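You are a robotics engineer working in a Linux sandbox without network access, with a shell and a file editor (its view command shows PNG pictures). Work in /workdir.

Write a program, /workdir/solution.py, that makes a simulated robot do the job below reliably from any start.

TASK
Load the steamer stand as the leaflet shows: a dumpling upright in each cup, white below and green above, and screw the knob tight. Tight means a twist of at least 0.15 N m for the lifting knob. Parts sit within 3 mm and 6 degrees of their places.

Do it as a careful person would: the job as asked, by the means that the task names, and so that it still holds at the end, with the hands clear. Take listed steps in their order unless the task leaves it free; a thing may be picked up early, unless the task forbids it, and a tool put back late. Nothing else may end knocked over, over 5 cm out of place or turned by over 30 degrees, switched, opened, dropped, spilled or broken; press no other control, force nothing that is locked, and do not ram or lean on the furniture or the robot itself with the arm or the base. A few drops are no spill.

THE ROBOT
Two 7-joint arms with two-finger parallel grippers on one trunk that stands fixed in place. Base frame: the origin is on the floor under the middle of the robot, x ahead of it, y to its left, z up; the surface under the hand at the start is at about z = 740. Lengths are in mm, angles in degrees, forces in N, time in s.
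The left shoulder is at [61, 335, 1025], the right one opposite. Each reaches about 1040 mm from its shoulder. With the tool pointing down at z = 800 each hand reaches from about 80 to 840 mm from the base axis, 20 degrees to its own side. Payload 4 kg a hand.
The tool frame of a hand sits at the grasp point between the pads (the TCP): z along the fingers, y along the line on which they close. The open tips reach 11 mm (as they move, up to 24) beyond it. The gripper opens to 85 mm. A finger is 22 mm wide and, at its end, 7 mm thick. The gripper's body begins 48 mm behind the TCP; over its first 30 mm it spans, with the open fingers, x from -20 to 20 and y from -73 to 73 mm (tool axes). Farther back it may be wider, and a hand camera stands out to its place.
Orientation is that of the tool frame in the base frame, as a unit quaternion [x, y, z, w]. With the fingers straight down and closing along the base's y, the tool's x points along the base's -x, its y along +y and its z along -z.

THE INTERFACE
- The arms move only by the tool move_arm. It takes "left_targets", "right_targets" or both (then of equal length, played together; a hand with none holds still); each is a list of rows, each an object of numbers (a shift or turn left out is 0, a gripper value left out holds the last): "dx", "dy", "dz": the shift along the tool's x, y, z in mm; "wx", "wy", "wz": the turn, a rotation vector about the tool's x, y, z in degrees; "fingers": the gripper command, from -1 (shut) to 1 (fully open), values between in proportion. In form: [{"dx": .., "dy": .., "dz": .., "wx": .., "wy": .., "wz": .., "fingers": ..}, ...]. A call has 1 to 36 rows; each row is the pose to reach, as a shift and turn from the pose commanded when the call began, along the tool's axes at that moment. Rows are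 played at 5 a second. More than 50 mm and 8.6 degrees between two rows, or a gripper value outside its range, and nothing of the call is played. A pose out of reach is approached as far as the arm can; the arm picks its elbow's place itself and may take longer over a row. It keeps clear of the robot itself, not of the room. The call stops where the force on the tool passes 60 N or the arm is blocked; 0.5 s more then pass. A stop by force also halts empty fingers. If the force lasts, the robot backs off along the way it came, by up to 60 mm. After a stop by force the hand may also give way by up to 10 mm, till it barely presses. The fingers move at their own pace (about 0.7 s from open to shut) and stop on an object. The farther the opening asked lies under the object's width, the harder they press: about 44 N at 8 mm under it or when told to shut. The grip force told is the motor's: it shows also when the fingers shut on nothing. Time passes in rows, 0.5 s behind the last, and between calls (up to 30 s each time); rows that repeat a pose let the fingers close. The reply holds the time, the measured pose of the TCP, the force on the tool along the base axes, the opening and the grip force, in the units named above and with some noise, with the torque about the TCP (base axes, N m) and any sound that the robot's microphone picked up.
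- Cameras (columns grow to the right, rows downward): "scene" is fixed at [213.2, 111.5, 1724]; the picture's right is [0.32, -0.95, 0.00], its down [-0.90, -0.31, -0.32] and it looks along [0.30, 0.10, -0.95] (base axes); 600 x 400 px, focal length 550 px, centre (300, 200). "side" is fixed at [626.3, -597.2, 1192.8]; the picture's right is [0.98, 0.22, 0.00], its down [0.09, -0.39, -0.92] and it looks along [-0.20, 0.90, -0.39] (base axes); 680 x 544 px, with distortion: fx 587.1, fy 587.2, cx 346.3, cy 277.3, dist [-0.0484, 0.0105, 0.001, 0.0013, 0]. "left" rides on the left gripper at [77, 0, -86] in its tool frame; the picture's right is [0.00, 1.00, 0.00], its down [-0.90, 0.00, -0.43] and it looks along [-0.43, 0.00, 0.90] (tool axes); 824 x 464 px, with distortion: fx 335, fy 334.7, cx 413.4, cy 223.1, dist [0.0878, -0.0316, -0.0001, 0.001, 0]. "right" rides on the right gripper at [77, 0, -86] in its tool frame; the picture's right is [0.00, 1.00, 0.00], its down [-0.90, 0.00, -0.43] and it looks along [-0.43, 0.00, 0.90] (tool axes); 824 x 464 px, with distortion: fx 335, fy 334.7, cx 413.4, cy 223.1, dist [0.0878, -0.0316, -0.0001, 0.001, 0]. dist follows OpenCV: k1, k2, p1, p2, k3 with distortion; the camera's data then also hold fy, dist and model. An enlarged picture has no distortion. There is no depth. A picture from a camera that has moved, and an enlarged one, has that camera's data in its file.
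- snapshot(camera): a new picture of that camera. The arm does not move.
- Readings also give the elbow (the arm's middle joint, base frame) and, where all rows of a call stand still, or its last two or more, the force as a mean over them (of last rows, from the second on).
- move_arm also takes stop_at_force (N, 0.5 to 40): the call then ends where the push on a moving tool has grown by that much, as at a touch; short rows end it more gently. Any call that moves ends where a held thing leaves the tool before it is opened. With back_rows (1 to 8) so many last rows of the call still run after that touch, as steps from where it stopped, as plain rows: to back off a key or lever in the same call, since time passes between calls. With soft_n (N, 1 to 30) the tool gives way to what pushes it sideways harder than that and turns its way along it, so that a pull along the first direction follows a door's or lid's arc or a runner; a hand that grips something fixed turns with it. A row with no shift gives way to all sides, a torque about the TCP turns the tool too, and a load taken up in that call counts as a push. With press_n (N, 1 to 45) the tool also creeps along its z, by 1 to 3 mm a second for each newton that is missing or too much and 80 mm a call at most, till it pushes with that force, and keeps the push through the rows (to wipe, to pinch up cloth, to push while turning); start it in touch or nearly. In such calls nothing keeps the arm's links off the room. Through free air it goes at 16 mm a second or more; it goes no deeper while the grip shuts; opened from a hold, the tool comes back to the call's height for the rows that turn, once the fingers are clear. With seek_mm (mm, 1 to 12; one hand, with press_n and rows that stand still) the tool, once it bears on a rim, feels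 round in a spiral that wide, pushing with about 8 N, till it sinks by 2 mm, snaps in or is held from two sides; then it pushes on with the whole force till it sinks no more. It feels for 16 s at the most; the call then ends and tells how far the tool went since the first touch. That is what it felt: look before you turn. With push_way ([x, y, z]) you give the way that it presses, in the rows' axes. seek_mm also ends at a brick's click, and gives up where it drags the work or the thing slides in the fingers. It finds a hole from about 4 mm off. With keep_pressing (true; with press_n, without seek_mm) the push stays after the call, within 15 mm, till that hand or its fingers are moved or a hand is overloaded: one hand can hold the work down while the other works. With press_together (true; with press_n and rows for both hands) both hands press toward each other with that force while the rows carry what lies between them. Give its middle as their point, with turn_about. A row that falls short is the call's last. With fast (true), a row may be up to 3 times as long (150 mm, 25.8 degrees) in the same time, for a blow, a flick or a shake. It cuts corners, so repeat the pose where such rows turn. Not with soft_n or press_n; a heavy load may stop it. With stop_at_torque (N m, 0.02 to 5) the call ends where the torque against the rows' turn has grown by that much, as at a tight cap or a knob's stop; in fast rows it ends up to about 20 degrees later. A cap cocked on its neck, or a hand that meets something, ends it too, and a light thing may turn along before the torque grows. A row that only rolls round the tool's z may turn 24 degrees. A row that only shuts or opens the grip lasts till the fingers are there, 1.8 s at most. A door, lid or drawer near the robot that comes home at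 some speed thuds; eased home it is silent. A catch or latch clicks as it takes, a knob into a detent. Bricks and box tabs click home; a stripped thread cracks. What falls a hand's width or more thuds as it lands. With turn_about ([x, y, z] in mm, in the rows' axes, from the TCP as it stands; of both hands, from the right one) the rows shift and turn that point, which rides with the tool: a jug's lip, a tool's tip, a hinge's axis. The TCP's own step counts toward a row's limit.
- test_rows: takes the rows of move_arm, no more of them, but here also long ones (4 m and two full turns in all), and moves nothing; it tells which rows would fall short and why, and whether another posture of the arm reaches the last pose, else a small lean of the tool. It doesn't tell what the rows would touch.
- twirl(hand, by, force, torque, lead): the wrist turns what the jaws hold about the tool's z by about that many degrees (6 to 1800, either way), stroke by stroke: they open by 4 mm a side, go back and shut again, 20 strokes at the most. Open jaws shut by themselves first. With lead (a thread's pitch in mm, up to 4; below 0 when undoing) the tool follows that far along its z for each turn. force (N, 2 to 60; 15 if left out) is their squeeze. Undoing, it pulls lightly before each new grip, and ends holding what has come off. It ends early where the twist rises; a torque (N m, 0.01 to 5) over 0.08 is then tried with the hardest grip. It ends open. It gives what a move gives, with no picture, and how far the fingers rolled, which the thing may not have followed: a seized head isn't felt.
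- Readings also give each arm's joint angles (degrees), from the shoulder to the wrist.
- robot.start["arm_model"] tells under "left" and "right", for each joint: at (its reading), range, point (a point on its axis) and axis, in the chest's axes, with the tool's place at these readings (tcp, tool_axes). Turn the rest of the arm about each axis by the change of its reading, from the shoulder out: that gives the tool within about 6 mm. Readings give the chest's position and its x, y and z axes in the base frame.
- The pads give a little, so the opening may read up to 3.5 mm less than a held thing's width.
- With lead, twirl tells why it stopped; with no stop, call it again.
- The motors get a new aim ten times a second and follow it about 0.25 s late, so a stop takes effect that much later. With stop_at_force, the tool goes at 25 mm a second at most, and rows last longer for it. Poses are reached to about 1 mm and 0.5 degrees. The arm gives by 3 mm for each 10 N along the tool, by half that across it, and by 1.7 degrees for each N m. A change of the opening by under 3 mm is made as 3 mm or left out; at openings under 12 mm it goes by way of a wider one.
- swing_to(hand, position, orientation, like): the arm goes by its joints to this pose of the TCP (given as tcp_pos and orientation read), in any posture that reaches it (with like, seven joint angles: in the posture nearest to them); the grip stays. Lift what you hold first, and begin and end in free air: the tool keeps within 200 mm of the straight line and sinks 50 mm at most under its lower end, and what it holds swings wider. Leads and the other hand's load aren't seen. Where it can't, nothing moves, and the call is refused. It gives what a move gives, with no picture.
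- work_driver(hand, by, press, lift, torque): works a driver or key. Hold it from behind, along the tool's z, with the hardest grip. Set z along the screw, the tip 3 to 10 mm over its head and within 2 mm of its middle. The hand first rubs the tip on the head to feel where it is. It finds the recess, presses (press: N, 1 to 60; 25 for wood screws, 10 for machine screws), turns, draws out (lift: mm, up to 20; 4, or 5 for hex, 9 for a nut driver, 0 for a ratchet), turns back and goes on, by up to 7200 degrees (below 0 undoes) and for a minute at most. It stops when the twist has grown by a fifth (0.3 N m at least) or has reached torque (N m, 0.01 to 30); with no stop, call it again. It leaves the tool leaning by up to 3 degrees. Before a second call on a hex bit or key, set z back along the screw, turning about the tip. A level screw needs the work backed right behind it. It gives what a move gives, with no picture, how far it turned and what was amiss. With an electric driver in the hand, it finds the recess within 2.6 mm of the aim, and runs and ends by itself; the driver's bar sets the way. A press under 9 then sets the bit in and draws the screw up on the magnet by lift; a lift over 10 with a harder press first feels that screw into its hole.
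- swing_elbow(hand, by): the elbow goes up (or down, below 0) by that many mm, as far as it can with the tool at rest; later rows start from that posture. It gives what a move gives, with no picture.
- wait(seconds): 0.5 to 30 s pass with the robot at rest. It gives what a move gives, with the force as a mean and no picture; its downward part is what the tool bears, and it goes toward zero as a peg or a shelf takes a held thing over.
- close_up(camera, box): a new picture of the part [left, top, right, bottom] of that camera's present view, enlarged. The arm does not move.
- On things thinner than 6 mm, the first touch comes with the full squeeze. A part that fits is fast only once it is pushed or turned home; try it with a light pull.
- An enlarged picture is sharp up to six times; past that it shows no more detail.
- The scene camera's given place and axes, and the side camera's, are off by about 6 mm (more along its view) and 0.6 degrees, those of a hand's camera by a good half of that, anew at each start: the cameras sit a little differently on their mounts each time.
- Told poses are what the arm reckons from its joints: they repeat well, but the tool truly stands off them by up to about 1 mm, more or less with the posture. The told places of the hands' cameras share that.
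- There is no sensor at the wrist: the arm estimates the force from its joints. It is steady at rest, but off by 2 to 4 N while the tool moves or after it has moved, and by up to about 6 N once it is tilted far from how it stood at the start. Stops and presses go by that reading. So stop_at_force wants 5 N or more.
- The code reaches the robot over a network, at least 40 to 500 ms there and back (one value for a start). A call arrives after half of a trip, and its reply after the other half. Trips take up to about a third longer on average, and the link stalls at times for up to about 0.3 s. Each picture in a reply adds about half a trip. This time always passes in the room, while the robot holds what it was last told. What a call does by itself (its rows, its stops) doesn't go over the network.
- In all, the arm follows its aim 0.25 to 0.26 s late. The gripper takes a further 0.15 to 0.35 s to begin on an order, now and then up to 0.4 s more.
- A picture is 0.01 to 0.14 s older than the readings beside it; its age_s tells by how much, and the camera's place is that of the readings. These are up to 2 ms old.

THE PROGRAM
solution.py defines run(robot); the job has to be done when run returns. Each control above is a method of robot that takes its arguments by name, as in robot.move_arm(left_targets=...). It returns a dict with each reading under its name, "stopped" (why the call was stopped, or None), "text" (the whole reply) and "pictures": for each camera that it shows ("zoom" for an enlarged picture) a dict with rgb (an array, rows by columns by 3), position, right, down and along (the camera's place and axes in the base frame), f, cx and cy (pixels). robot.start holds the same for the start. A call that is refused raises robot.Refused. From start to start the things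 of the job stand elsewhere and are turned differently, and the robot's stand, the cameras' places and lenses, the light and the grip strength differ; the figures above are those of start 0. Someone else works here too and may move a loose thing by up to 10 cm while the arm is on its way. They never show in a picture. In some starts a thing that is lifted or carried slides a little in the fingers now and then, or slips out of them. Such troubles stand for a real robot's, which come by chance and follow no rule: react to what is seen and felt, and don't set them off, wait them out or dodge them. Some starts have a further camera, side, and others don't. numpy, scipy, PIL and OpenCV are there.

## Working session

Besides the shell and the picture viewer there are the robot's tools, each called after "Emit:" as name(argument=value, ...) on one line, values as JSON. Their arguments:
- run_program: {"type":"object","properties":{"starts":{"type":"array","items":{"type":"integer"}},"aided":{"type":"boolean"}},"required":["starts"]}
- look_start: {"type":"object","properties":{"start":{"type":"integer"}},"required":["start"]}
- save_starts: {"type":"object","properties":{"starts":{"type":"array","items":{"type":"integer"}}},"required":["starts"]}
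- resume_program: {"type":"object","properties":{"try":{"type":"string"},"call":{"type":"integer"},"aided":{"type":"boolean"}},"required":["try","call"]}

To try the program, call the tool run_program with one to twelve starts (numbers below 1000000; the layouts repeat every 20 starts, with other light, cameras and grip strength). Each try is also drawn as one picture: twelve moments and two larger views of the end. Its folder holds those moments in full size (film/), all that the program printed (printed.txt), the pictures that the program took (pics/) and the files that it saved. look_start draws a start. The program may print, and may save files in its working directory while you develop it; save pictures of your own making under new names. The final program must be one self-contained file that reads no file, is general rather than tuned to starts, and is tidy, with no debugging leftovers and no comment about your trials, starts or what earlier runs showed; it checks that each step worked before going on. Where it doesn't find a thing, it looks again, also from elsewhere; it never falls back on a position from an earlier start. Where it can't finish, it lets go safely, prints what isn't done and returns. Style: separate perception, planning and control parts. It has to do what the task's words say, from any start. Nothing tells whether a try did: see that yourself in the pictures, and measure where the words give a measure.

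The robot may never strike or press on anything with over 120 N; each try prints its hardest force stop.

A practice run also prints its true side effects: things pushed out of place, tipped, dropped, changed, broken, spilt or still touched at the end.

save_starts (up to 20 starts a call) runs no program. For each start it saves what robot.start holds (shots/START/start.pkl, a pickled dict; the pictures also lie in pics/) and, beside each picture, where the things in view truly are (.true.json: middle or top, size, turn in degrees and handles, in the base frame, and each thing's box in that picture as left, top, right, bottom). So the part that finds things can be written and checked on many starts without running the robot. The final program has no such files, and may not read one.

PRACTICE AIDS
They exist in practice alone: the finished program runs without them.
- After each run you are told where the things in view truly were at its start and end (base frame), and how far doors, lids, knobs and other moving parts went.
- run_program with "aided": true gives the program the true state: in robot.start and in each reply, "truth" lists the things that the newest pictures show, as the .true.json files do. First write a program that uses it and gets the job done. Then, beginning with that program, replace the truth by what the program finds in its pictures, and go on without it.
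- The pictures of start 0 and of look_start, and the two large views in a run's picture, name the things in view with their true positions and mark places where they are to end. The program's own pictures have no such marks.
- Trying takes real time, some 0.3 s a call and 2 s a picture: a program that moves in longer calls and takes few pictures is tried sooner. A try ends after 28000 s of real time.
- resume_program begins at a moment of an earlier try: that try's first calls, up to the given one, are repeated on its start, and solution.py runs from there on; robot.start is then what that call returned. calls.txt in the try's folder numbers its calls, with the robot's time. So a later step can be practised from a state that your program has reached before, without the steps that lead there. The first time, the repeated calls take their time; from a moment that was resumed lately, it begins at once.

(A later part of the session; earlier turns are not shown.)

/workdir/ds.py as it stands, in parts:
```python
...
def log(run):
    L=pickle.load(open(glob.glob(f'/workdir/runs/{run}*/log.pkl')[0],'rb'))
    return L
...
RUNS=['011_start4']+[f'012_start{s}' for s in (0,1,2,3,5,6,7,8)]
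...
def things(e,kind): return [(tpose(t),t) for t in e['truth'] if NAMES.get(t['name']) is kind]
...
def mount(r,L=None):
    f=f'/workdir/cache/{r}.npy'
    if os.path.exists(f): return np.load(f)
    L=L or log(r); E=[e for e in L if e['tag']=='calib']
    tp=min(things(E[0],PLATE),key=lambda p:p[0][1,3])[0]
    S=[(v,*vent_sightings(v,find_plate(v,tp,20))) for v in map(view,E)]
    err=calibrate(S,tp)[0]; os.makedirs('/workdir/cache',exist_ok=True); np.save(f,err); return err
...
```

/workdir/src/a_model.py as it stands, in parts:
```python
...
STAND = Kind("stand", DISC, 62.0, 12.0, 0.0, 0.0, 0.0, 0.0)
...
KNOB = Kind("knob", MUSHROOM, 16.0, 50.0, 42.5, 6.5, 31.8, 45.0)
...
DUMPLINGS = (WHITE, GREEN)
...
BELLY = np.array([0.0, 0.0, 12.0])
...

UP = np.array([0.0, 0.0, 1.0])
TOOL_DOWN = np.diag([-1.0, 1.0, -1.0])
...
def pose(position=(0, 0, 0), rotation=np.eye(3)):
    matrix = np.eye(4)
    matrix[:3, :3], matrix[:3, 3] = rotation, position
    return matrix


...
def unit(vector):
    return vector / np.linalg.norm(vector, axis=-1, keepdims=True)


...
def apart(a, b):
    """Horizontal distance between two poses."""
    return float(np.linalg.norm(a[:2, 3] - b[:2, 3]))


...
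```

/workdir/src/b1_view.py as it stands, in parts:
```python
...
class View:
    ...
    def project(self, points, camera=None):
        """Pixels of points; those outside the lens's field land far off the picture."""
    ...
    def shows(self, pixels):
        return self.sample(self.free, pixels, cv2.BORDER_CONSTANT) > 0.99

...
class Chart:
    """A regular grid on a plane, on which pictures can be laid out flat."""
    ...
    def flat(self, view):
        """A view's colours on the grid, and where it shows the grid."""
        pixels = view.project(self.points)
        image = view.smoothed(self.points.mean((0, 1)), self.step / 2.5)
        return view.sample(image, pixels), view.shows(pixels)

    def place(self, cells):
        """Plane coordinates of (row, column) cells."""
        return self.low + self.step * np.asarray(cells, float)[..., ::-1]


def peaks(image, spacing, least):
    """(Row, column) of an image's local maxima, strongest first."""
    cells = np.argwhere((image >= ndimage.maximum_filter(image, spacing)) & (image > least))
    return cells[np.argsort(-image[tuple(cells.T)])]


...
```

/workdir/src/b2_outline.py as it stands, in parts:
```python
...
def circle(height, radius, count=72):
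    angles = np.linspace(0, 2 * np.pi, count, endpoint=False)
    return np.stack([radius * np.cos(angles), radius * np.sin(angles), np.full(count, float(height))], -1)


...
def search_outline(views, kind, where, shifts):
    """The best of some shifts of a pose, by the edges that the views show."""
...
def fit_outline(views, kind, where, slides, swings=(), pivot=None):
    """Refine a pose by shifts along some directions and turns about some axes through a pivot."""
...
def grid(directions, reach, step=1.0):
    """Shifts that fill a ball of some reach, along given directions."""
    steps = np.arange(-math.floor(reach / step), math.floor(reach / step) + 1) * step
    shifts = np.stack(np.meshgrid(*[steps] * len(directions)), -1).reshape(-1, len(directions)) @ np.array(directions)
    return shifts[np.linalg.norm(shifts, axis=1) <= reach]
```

View /workdir/pics/m.png

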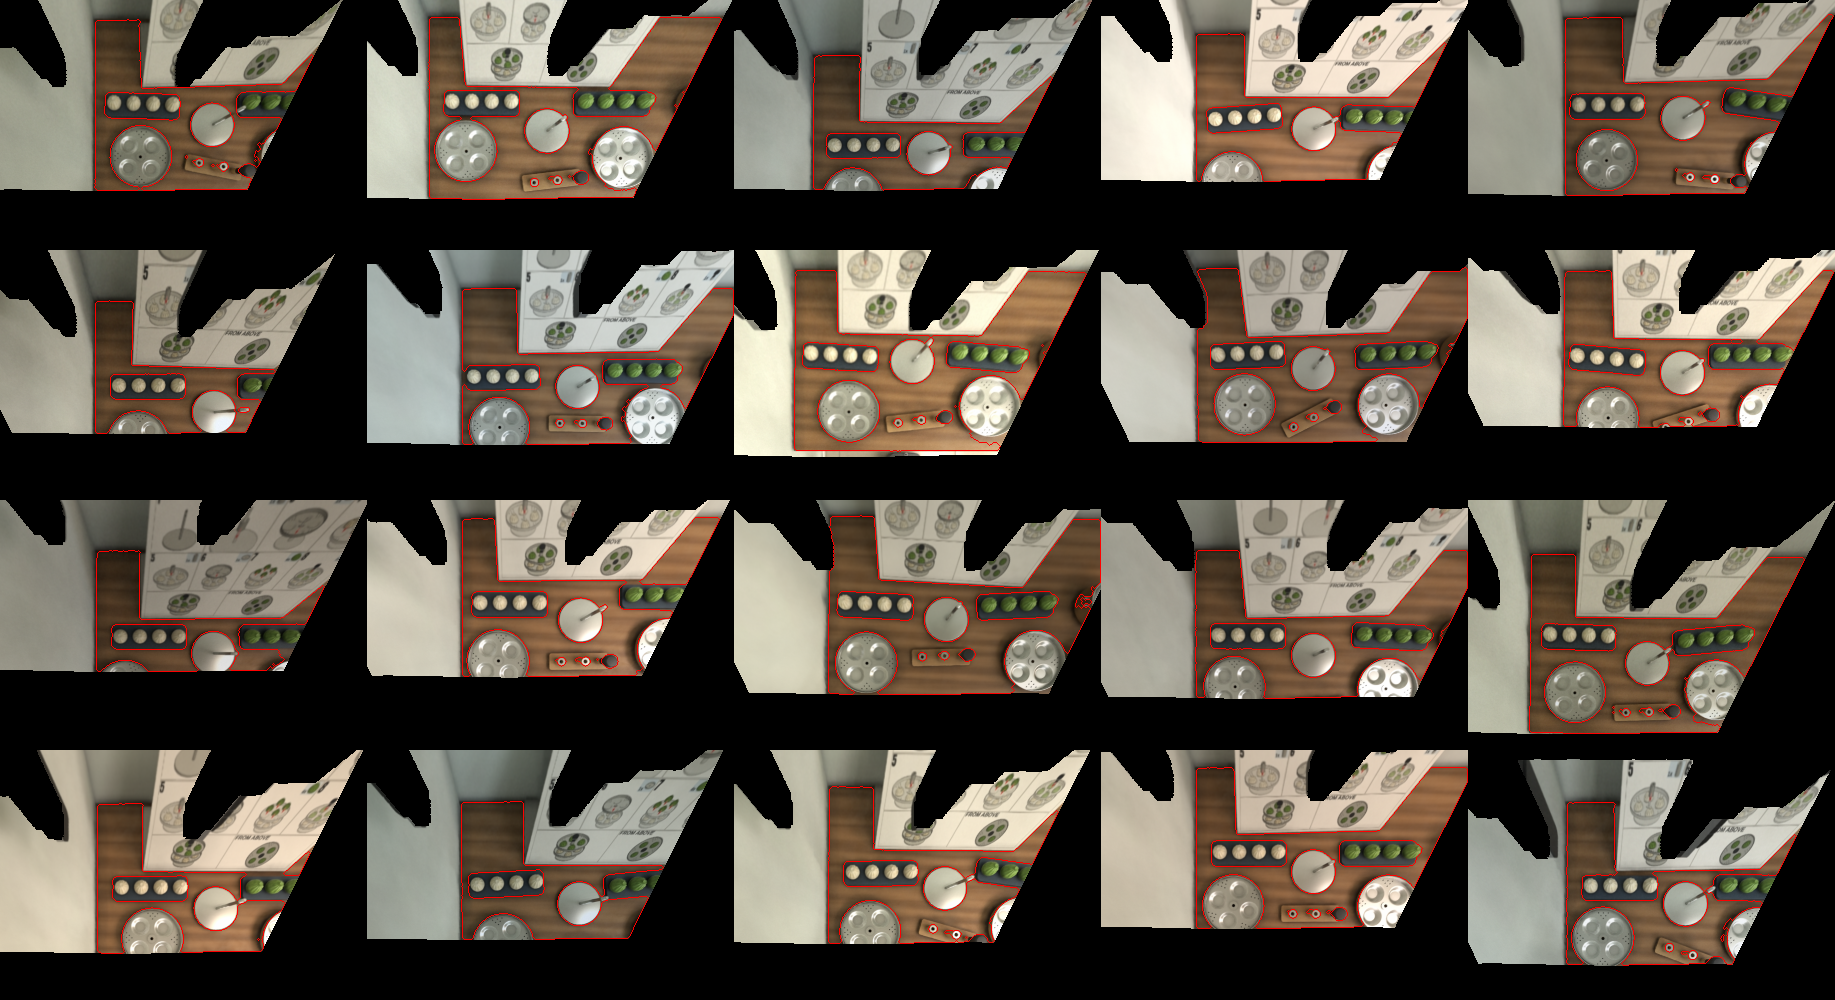

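```bash
cd /workdir; cat > src/b4_survey.py <<'E'


# ----- Colours, and the search of the table ----------------------------------

class Palette:
    """Tells colours apart by how they differ from the table's wood, which undoes a colour cast."""

    def __init__(self, view, chart):
        rgb, shown = chart.flat(view)
        tints = self._tint(rgb[shown])
        tints = tints[np.abs(tints[:, 1]) < 0.2]
        self.reference = np.median(tints[tints[:, 0] > np.percentile(tints[:, 0], 93) - 0.15], axis=0)

    @staticmethod
    def _tint(rgb):
        red, green, blue = np.moveaxis(np.log(rgb + 8.0), -1, 0)
        return np.stack([red - blue, green - (red + blue) / 2], -1)

    def wood(self, rgb):
        warmth, greenness = np.moveaxis(self._tint(rgb) - self.reference, -1, 0)
        return (np.abs(warmth) < 0.22) & (np.abs(greenness) < 0.09)

    def like(self, kind, rgb, view):
        """Where colours from a view could belong to a kind of part."""
        warmth, greenness = np.moveaxis(self._tint(rgb) - self.reference, -1, 0)
        if kind is GREEN:
            return greenness > 0.13
        grey = (warmth < -0.18) & (greenness < 0.13)
        sparse = view.rgb[::8, ::8]
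        wood = self.wood(sparse)
        light = rgb.mean(-1) / (np.median(sparse[wood].mean(-1)) if wood.mean() > 0.03 else 0.6 * sparse.mean())
        if kind is WHITE:
            return grey & (light > 0.9)
        return grey & (light < 0.9) if kind is KNOB else grey


def disc(radius):
    size = math.ceil(radius)
    return (np.hypot(*np.mgrid[-size:size + 1, -size:size + 1]) <= radius).astype(np.float32)


def colour_spots(views, palette, kind, height, low, high):
    """Places at a height where the views show a patch of a kind's colour and size; best first."""
    chart = Chart(pose(height * UP), low, high, 2.0)
    votes, weight = 0.0, 1e-6
    for view in views:
        rgb, shown = chart.flat(view)
        steepness = shown * unit(view.position - chart.points)[..., 2] ** 8
        votes, weight = votes + steepness * palette.like(kind, rgb, view), weight + steepness
    share = (votes / weight).astype(np.float32)
    inner, edge, outer = (disc((kind.radius + more) / chart.step) for more in (-1.0, 3.0, 9.0))
    within, near, far = (cv2.filter2D(share, -1, kernel, borderType=cv2.BORDER_CONSTANT) for kernel in (inner, edge, outer))
    score = within / inner.sum() - (far - near) / (outer.sum() - edge.sum())
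    return chart.place(peaks(score, int(kind.radius), 0.25)[:12])


def best_views(views, point, count=2):
    """The views that show a point most nearly from above."""
    showing = [view for view in views if view.shows(view.project(point + circle(0.0, 12.0, 8))).all()]
    return sorted(showing, key=lambda view: -unit(view.position - point)[2])[:count]


def find_standing(views, palette, kind, floors, low, high):
    """Fits of upright parts of a kind within an area, standing at one of some heights; best first."""
    top = BELLY[2] if kind in DUMPLINGS else kind.height
    fits = []
    for spot in colour_spots(views, palette, kind, floors[0] + top, low, high):
        seen = np.r_[spot, floors[0] + top]
        witnesses = best_views(views, seen)
        if not witnesses:
            continue
        options = []
        for floor in floors:
            ray = seen - witnesses[0].position
            guess = pose(seen + ray * (floor - floors[0]) / ray[2] - top * UP)
            guess = search_outline(witnesses, kind, guess, grid(LEVEL, 7.0))
            options.append(fit_outline(witnesses, kind, guess, LEVEL))
        fits.append(max(options, key=lambda fit: fit.support))
    distinct = []
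    for fit in sorted(fits, key=lambda fit: -fit.support):
        if all(apart(fit.pose, other.pose) > kind.radius for other in distinct):
            distinct.append(fit)
    return distinct
E
sed -i 's/^UP = np.array(\[0.0, 0.0, 1.0\])/&\nLEVEL = np.eye(3)[:2]/' src/a_model.py
cat > t11.py <<'E'
from ds import *
import time
for r in RUNS:
    L=log(r); err=mount(r,L); E=[e for e in L if e['tag']=='scan']; V=[view(e,err) for e in E]
    pal=Palette(V[0],Chart(pose((0,0,740)),(150,-300),(900,800),3.))
    print(r)
    for kind in (STAND,SHORT_SLEEVE,LONG_SLEEVE,KNOB,WHITE,GREEN):
        T=[p for e in E for p,_ in things(e,kind)]; t=time.time()
        F=find_standing(V,pal,kind,[740] if kind is STAND else [748,740],(150,-300),(720,640))
        good=[];bad=[]
        for f in F:
            d=min(np.linalg.norm(f.pose[:3,3]-p[:3,3]) for p in T)
            if d<4: good.append(f'{f.support:.2f}/{d:.1f}')
            elif f.support>.25: bad.append(f'{f.support:.2f}@{f.pose[:3,3].round()}')
        print('  ',kind.name,*good,'| bad',*bad[:3],f'{time.time()-t:.1f}s')
E
python3 t11.py
```

```text
011_start4
   stand 0.54/1.3 | bad 0.7s
   short sleeve 0.53/0.9 | bad 0.35@[713. 239. 748.] 0.32@[555.  32. 748.] 0.30@[ 531. -162.  740.] 1.0s
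   long sleeve 0.49/1.1 | bad 0.43@[363. 157. 740.] 0.29@[ 520. -165.  748.] 0.29@[583. -13. 748.] 1.1s
   knob 0.54/0.8 | bad 0.30@[534. 381. 740.] 0.30@[566. 373. 748.] 0.30@[530. 331. 748.] 1.6s
   white dumpling 0.79/2.1 0.79/2.5 0.78/2.1 0.74/2.6 | bad 0.34@[ 451. -240.  748.] 0.33@[ 625. -240.  748.] 0.32@[ 564. -241.  748.] 1.3s
   green dumpling 0.73/1.8 0.70/2.1 0.68/2.2 0.65/1.7 | bad 0.42@[713. 228. 748.] 0.40@[676.  28. 748.] 0.8s
012_start0
   stand 0.56/1.6 | bad 0.27@[685. 330. 740.] 0.25@[575. 420. 740.] 0.8s
   short sleeve 0.56/0.2 | bad 0.42@[713. 280. 740.] 0.40@[395. 161. 748.] 0.34@[385. 106. 740.] 1.3s
   long sleeve 0.53/0.8 | bad 0.45@[408. 214. 740.] 0.32@[591.  29. 740.] 0.31@[544.  60. 748.] 0.8s
   knob 0.55/0.8 | bad 0.34@[573. 359. 740.] 0.34@[541. 415. 740.] 0.32@[ 299. -161.  740.] 1.5s
   white dumpling 0.79/0.5 0.77/0.6 0.77/0.6 0.73/0.6 | bad 0.39@[ 375. -237.  748.] 0.37@[ 447. -238.  748.] 0.37@[ 582. -233.  748.] 1.3s
   green dumpling 0.72/0.1 0.71/0.2 0.71/0.1 0.68/0.3 | bad 0.41@[677.  66. 740.] 0.41@[708. 264. 748.] 0.32@[717.  76. 740.] 0.9s
012_start1
   stand 0.55/1.9 | bad 0.29@[692. 460. 740.] 0.6s
   short sleeve 0.61/0.4 | bad 0.43@[710. 411. 740.] 0.37@[356. 252. 748.] 0.35@[551. 168. 748.] 1.3s
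   long sleeve 0.60/0.5 | bad 0.45@[354. 307. 740.] 0.34@[585.   9. 748.] 0.32@[590. 129. 740.] 1.0s
   knob 0.59/0.2 | bad 0.39@[544. 501. 740.] 0.33@[574. 493. 748.] 0.31@[539. 119. 748.] 1.4s
   white dumpling 0.81/0.3 0.81/0.3 0.81/0.4 0.77/0.4 | bad 0.43@[ 603. -133.  740.] 0.42@[ 445. -135.  740.] 0.41@[ 373. -135.  740.] 1.3s
   green dumpling 0.76/0.2 0.76/0.4 0.74/0.4 0.73/0.3 | bad 0.51@[716. 403. 740.] 0.43@[666. 197. 740.] 0.33@[697. 193. 748.] 1.3s
012_start2
   stand 0.62/1.4 | bad 0.27@[336. 439. 740.] 0.9s
   short sleeve 0.65/0.6 | bad 0.39@[284. 230. 748.] 0.34@[301. 170. 748.] 0.32@[441. -99. 740.] 1.2s
   long sleeve 0.61/0.7 | bad 0.57@[284. 287. 740.] 0.45@[706. 210. 748.] 0.33@[ 483. -100.  748.] 1.3s
   knob 0.56/1.1 | bad 0.34@[439. 390. 740.] 0.33@[479. -68. 740.] 0.32@[480. -16. 740.] 1.7s
   white dumpling 0.80/0.5 0.79/0.7 0.79/0.6 0.77/1.3 | bad 0.28@[550.  14. 748.] 0.27@[557. 407. 740.] 0.26@[688.  12. 748.] 1.5s
   green dumpling 0.80/1.1 0.77/1.2 0.75/1.0 0.73/1.1 | bad 0.54@[601. 351. 748.] 0.49@[598. 302. 740.] 0.44@[577.  99. 740.] 1.2s
012_start3
   stand 0.56/1.0 | bad 0.8s
   short sleeve 0.61/0.8 | bad 0.37@[305. 165. 748.] 0.35@[323. 103. 748.] 0.33@[ 505. -132.  748.] 1.0s
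   long sleeve 0.51/1.3 | bad 0.43@[301. 218. 740.] 0.32@[ 500. -136.  748.] 0.30@[510.  61. 740.] 1.1s
   knob 0.58/0.3 | bad 0.35@[ 507. -101.  740.] 0.35@[536. -37. 748.] 0.34@[540. 360. 740.] 1.8s
   white dumpling 0.83/1.3 0.77/1.4 0.77/1.2 0.76/1.6 | bad 0.42@[ 397. -241.  748.] 0.35@[237.  84. 740.] 0.34@[237.  27. 740.] 1.6s
   green dumpling 0.80/1.4 0.79/0.8 0.78/0.6 0.75/1.2 | bad 0.50@[666. 255. 748.] 0.39@[634.  69. 740.] 0.29@[668.  69. 748.] 0.9s
012_start5
   stand 0.56/2.0 | bad 0.8s
   short sleeve 0.55/1.5 | bad 0.49@[237. 180. 748.] 0.35@[ 504. -130.  748.] 0.34@[ 456. -128.  748.] 0.7s
   long sleeve 0.60/1.6 | bad 0.49@[250. 232. 740.] 0.32@[ 503. -132.  740.] 0.31@[ 455. -130.  740.] 0.6s
   knob | bad 0.39@[457. 279. 740.] 0.38@[ 457. -103.  748.] 0.32@[457.  19. 748.] 2.0s
   white dumpling 0.82/1.2 0.80/1.1 0.77/1.0 0.76/1.1 | bad 0.39@[ 345. -239.  740.] 0.38@[ 447. -244.  748.] 0.32@[ 506. -238.  748.] 1.5s
   green dumpling 0.77/0.6 0.75/0.8 0.73/0.7 0.66/0.6 | bad 0.51@[603. 295. 748.] 0.46@[584.  95. 740.] 0.33@[704.  73. 748.] 1.3s
012_start6
   stand 0.56/2.0 | bad 0.8s
   short sleeve 0.59/0.9 | bad 0.42@[377. 169. 748.] 0.32@[380. 111. 740.] 0.29@[ 504. -130.  748.] 1.2s
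   long sleeve 0.57/0.7 | bad 0.48@[381. 223. 740.] 0.30@[ 500. -135.  748.] 0.28@[546. -25. 740.] 1.2s
   knob 0.59/1.1 | bad 0.34@[491. 426. 748.] 0.33@[530.  15. 748.] 0.32@[ 503. -105.  748.] 1.7s
   white dumpling 0.80/0.7 0.78/0.6 0.77/1.1 0.72/0.9 | bad 0.45@[ 394. -243.  748.] 0.42@[ 506. -242.  748.] 0.35@[237.  29. 740.] 1.9s
   green dumpling 0.78/0.7 0.76/0.8 0.75/0.8 0.74/0.6 | bad 0.57@[667. 275. 748.] 0.50@[656. 223. 748.] 0.39@[621.  30. 748.] 1.2s
012_start7
   stand 0.47/2.8 | bad 0.5s
   short sleeve 0.55/1.0 | bad 0.39@[386. 258. 748.] 0.34@[395. 202. 740.] 0.30@[593. 104. 748.] 1.5s
   long sleeve 0.52/0.7 | bad 0.46@[383. 312. 740.] 0.41@[725. 376. 740.] 0.33@[576. -16. 748.] 1.1s
   knob 0.55/1.2 | bad 0.33@[570. 464. 740.] 0.32@[530. 423. 748.] 0.32@[533. 470. 748.] 1.6s
   white dumpling 0.79/1.8 0.78/1.2 0.76/1.9 0.71/1.6 | bad 0.40@[ 602. -132.  740.] 0.40@[ 374. -133.  748.] 0.40@[ 444. -135.  740.] 1.4s
   green dumpling 0.72/1.4 0.72/1.3 0.71/0.9 0.70/1.7 | bad 0.42@[722. 379. 740.] 0.40@[672. 173. 748.] 0.9s
012_start8
   stand 0.55/3.7 | bad 0.25@[683. 316. 740.] 0.8s
   short sleeve 0.58/1.7 | bad 0.42@[387. 178. 748.] 0.34@[ 544. -176.  748.] 0.31@[541.  22. 740.] 1.3s
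   long sleeve 0.56/1.1 | bad 0.46@[363. 225. 740.] 0.29@[ 576. -137.  748.] 0.29@[578. -19. 740.] 0.8s
   knob 0.61/0.9 | bad 0.32@[294.  -2. 740.] 0.32@[293. 139. 740.] 0.28@[ 532. -144.  748.] 1.5s
   white dumpling 0.81/1.1 0.80/1.2 0.79/1.5 0.75/0.7 | bad 0.34@[ 556. -246.  748.] 0.32@[ 449. -242.  748.] 0.30@[ 373. -240.  748.] 1.4s
   green dumpling 0.74/1.6 0.73/1.2 0.73/0.9 0.72/1.3 | bad 0.44@[665.  49. 748.] 0.41@[702. 249. 748.] 0.34@[701.  68. 748.] 1.0s
```

```bash
cd /workdir && ls && wc -l src/* && cat src/a_model.py
```

```text
__pycache__
base_dev.py
cache
cam_dev.py
ds.py
kin_dev.py
lib_dev.py
mont.py
pics
runs
shots
solution.py
src
start0
t1.py
t10.py
t11.py
t2.py
t3.py
t4.py
t5.py
t6.py
t7.py
t8.py
t9.py
t9b.py
  206 src/a_model.py
  186 src/b1_view.py
  126 src/b2_outline.py
   31 src/b3_pleats.py
   83 src/b4_survey.py
  209 src/c_plan.py
  127 src/d_control.py
  186 src/x_aided.py
 1154 total
"""Load the dumpling steamer stand in the leaflet's order and tighten its knob.

The left arm does the work, guided by its hand camera. Lengths are in mm and
angles in degrees. A pose is a 4 x 4 matrix; a part's pose has its origin in the
middle of the part's underside and its z along the part's axis.
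"""
import math
from dataclasses import dataclass

import cv2
import numpy as np
from scipy import ndimage
from scipy.optimize import least_squares
from scipy.spatial import KDTree
from scipy.spatial.transform import Rotation

# =============================================================================
# Models of the parts and of the hand
# =============================================================================


@dataclass(frozen=True)
class Shape:
    """A round part: convex bodies as (height, radius) profiles, and sharp rings on its end faces."""
    bodies: tuple
    rings: tuple = ()


@dataclass(frozen=True)
class Kind:
    """A sort of part, and how the fingers take it."""
    name: str
    shape: Shape
    radius: float
    height: float
    pinch_height: float  # of the pinched spot over the part's underside
    pinch_depth: float   # of that spot behind the fingertips
    width: float         # opening that holds the part
    opening: float       # opening that clears the part


def tube(height):
    return Shape((((0, 10), (height, 10)),), ((height, 10), (height, 5.4), (0, 10), (0, 5.4)))


DISC = Shape((((12, 62),),))
DISH = Shape((((9, 83), (21, 84)),))
MUSHROOM = Shape((((0, 9), (15.5, 8.7), (29.5, 7.8)),
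                  ((29.5, 7.8), (36.5, 15.9), (47, 15.8), (49, 14.1), (50, 13))))
PURSE = Shape((((0, 13), (3, 17.4), (6, 19.5), (9, 20), (12, 19.6), (15, 18.5), (18, 17), (21, 14.4),
                (25, 9.4), (30, 5)),))

STAND = Kind("stand", DISC, 62.0, 12.0, 0.0, 0.0, 0.0, 0.0)
PLATE = Kind("plate", DISH, 84.0, 21.0, 16.0, 5.5, 3.3, 15.0)
SHORT_SLEEVE = Kind("short sleeve", tube(21), 10.0, 21.0, 15.0, 6.0, 19.2, 31.0)
LONG_SLEEVE = Kind("long sleeve", tube(35), 10.0, 35.0, 27.0, 8.0, 19.2, 31.0)
KNOB = Kind("knob", MUSHROOM, 16.0, 50.0, 42.5, 6.5, 31.8, 45.0)
WHITE = Kind("white dumpling", PURSE, 20.0, 30.0, 10.5, 4.0, 34.2, 49.0)
GREEN = Kind("green dumpling", PURSE, 20.0, 30.0, 10.5, 4.0, 34.2, 49.0)
SLEEVES = (SHORT_SLEEVE, LONG_SLEEVE)
DUMPLINGS = (WHITE, GREEN)

NOMINAL_TABLE = 740.0
BOARD_HEIGHT = 8.0
POST_RADIUS, POST_HEIGHT = 4.0, 106.0
RIM_RADIUS, FLOOR_HEIGHT, HUB_HEIGHT, CUP_HEIGHT = 82.7, 9.8, 12.0, 2.0
THREAD_PITCH = 1.25
BELLY = np.array([0.0, 0.0, 12.0])
PLEATED_TOP = ((26.8, 7.2), (25.6, 8.7), (24.3, 10.3), (22.8, 12.0), (21.3, 14.0))
CUPS = np.array([(34, 34, CUP_HEIGHT), (-34, -34, CUP_HEIGHT),
                 (34, -34, CUP_HEIGHT), (-34, 34, CUP_HEIGHT)], float)
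VENTS = np.array([(a * c - b * s, a * s + b * c, FLOOR_HEIGHT)
                  for c, s in ((1, 0), (0, 1), (-1, 0), (0, -1))
                  for a, b in ((58, 0), (66, -7), (66, 7), (74, -14), (74, 0), (74, 14))], float)

UP = np.array([0.0, 0.0, 1.0])
LEVEL = np.eye(3)[:2]
TOOL_DOWN = np.diag([-1.0, 1.0, -1.0])
FULL_OPENING = 85.0
FINGER_HALF_WIDTH = 11.0
WRIST_LENGTH = 310.0


def pose(position=(0, 0, 0), rotation=np.eye(3)):
    matrix = np.eye(4)
    matrix[:3, :3], matrix[:3, 3] = rotation, position
    return matrix


def carry(matrix, points):
    """Express points, given in a pose's own axes, in the pose's parent frame."""
    return np.asarray(points, float) @ matrix[:3, :3].T + matrix[:3, 3]


def shifted(matrix, shift):
    return pose(matrix[:3, 3] + shift, matrix[:3, :3])


def at_height(matrix, z):
    return shifted(matrix, (z - matrix[2, 3]) * UP)


def turn(vector):
    return Rotation.from_rotvec(vector, degrees=True).as_matrix()


def unit(vector):
    return vector / np.linalg.norm(vector, axis=-1, keepdims=True)


def heading(angle):
    return np.array([math.cos(math.radians(angle)), math.sin(math.radians(angle)), 0.0])


def bearing(vector):
    return math.degrees(math.atan2(vector[1], vector[0]))


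def wrap(angle, period=360.0):
    return (angle + period / 2) % period - period / 2


def tilt(matrix):
    return math.degrees(math.acos(np.clip(matrix[2, 2], -1.0, 1.0)))


def levelling(axis):
    """The least rotation that brings an axis upright."""
    return Rotation.align_vectors([UP], [axis])[0].as_matrix()


def apart(a, b):
    """Horizontal distance between two poses."""
    return float(np.linalg.norm(a[:2, 3] - b[:2, 3]))


def tool_pose(position, yaw, pitch=0.0, roll=0.0):
    """Fingers down; a positive pitch swings the hand camera over the fingertips."""
    lean = Rotation.from_euler("ZYX", [yaw, pitch, roll], degrees=True).as_matrix()
    return pose(position, lean @ TOOL_DOWN)


def tool_angles(tool):
    return Rotation.from_matrix(tool[:3, :3] @ TOOL_DOWN).as_euler("ZYX", degrees=True)


def tip_reach(opening):
    """How far the fingertips stand beyond the TCP; they swing on a linkage."""
    return math.sqrt(57.15 ** 2 - (opening / 2 - 5.0) ** 2) - 33.0


def hand_boxes(opening):
    """Boxes (x, y and z ranges in the tool frame) that together cover the hand."""
    tip, gap = tip_reach(opening), opening / 2
    finger = [((-11, 11), (gap, gap + 7), (tip - 37, tip - 3)),
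              ((-7, 7), (gap, gap + 7), (tip - 3, tip)),
              ((-8, 8), (gap + 7, gap + 13), (tip - 37, tip - 7)),
              ((-14, 14), (gap, gap + 18), (tip - 48, tip - 35)),
              ((-14, 14), (gap + 18, gap + 35), (tip - 62, tip - 40)),
              ((-18, 18), (30, 63 + gap / 4), (-80, tip - 62))]
    other = [(x, (-y[1], -y[0]), z) for x, y, z in finger]
    body = [((-20, 20), (-30, 30), (-95, -48)),
            ((-54, -30), (-17, 17), (-120, -78)),
            ((60, 98), (-13, 13), (-116, -80)),
            ((-38, 38), (-38, 38), (-135, -95)),
            ((-38, 80), (-43, 43), (-165, -135)),
            ((-48, 48), (-48, 48), (-WRIST_LENGTH, -165))]
    return finger + other + body



class Linkage:
    """The arm's chain of joints, to foresee where the elbow goes along a path."""

    def __init__(self, start, side):
        model, chest = start["arm_model"][side], np.array(start["chest position"])
        self.rest = np.array(model["at"])
        self.points, self.axes = np.array(model["point"]) + chest, unit(np.array(model["axis"]))
        self.tool = pose(np.array(model["tcp"]) + chest, np.array(model["tool_axes"]).T)
        self.shoulder = self.points[1]

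    def forward(self, joints):
        """The tool's pose, and each joint's point and axis."""
        link, points, axes = np.eye(4), [], []
        for point, axis, rotation in zip(self.points, self.axes, turn(self.axes * (joints - self.rest)[:, None])):
            points.append(carry(link, point))
            axes.append(link[:3, :3] @ axis)
            link = link @ pose(point - rotation @ point, rotation)
        return link @ self.tool, np.array(points), np.array(axes)

    def follow(self, joints, target):
        """The joints after the least motion that takes the tool to a nearby pose."""
        for _ in range(2):
            tool, points, axes = self.forward(joints)
            error = np.r_[(target[:3, 3] - tool[:3, 3]) / 1000.0,
                          Rotation.from_matrix(target[:3, :3] @ tool[:3, :3].T).as_rotvec()]
            jacobian = np.vstack([np.cross(axes, tool[:3, 3] - points).T / 1000.0, axes.T])
            joints = joints + np.degrees(np.linalg.pinv(jacobian, 1e-2) @ error)
        return joints

    def elbow(self, joints):
        """The elbow's place, and how far it leans to the left of its highest place."""
        points = self.forward(joints)[1]
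        left = np.cross(UP, unit((points[5] - self.shoulder) * (1, 1, 0)))
        return points[3], (points[3] - self.shoulder) @ left
```

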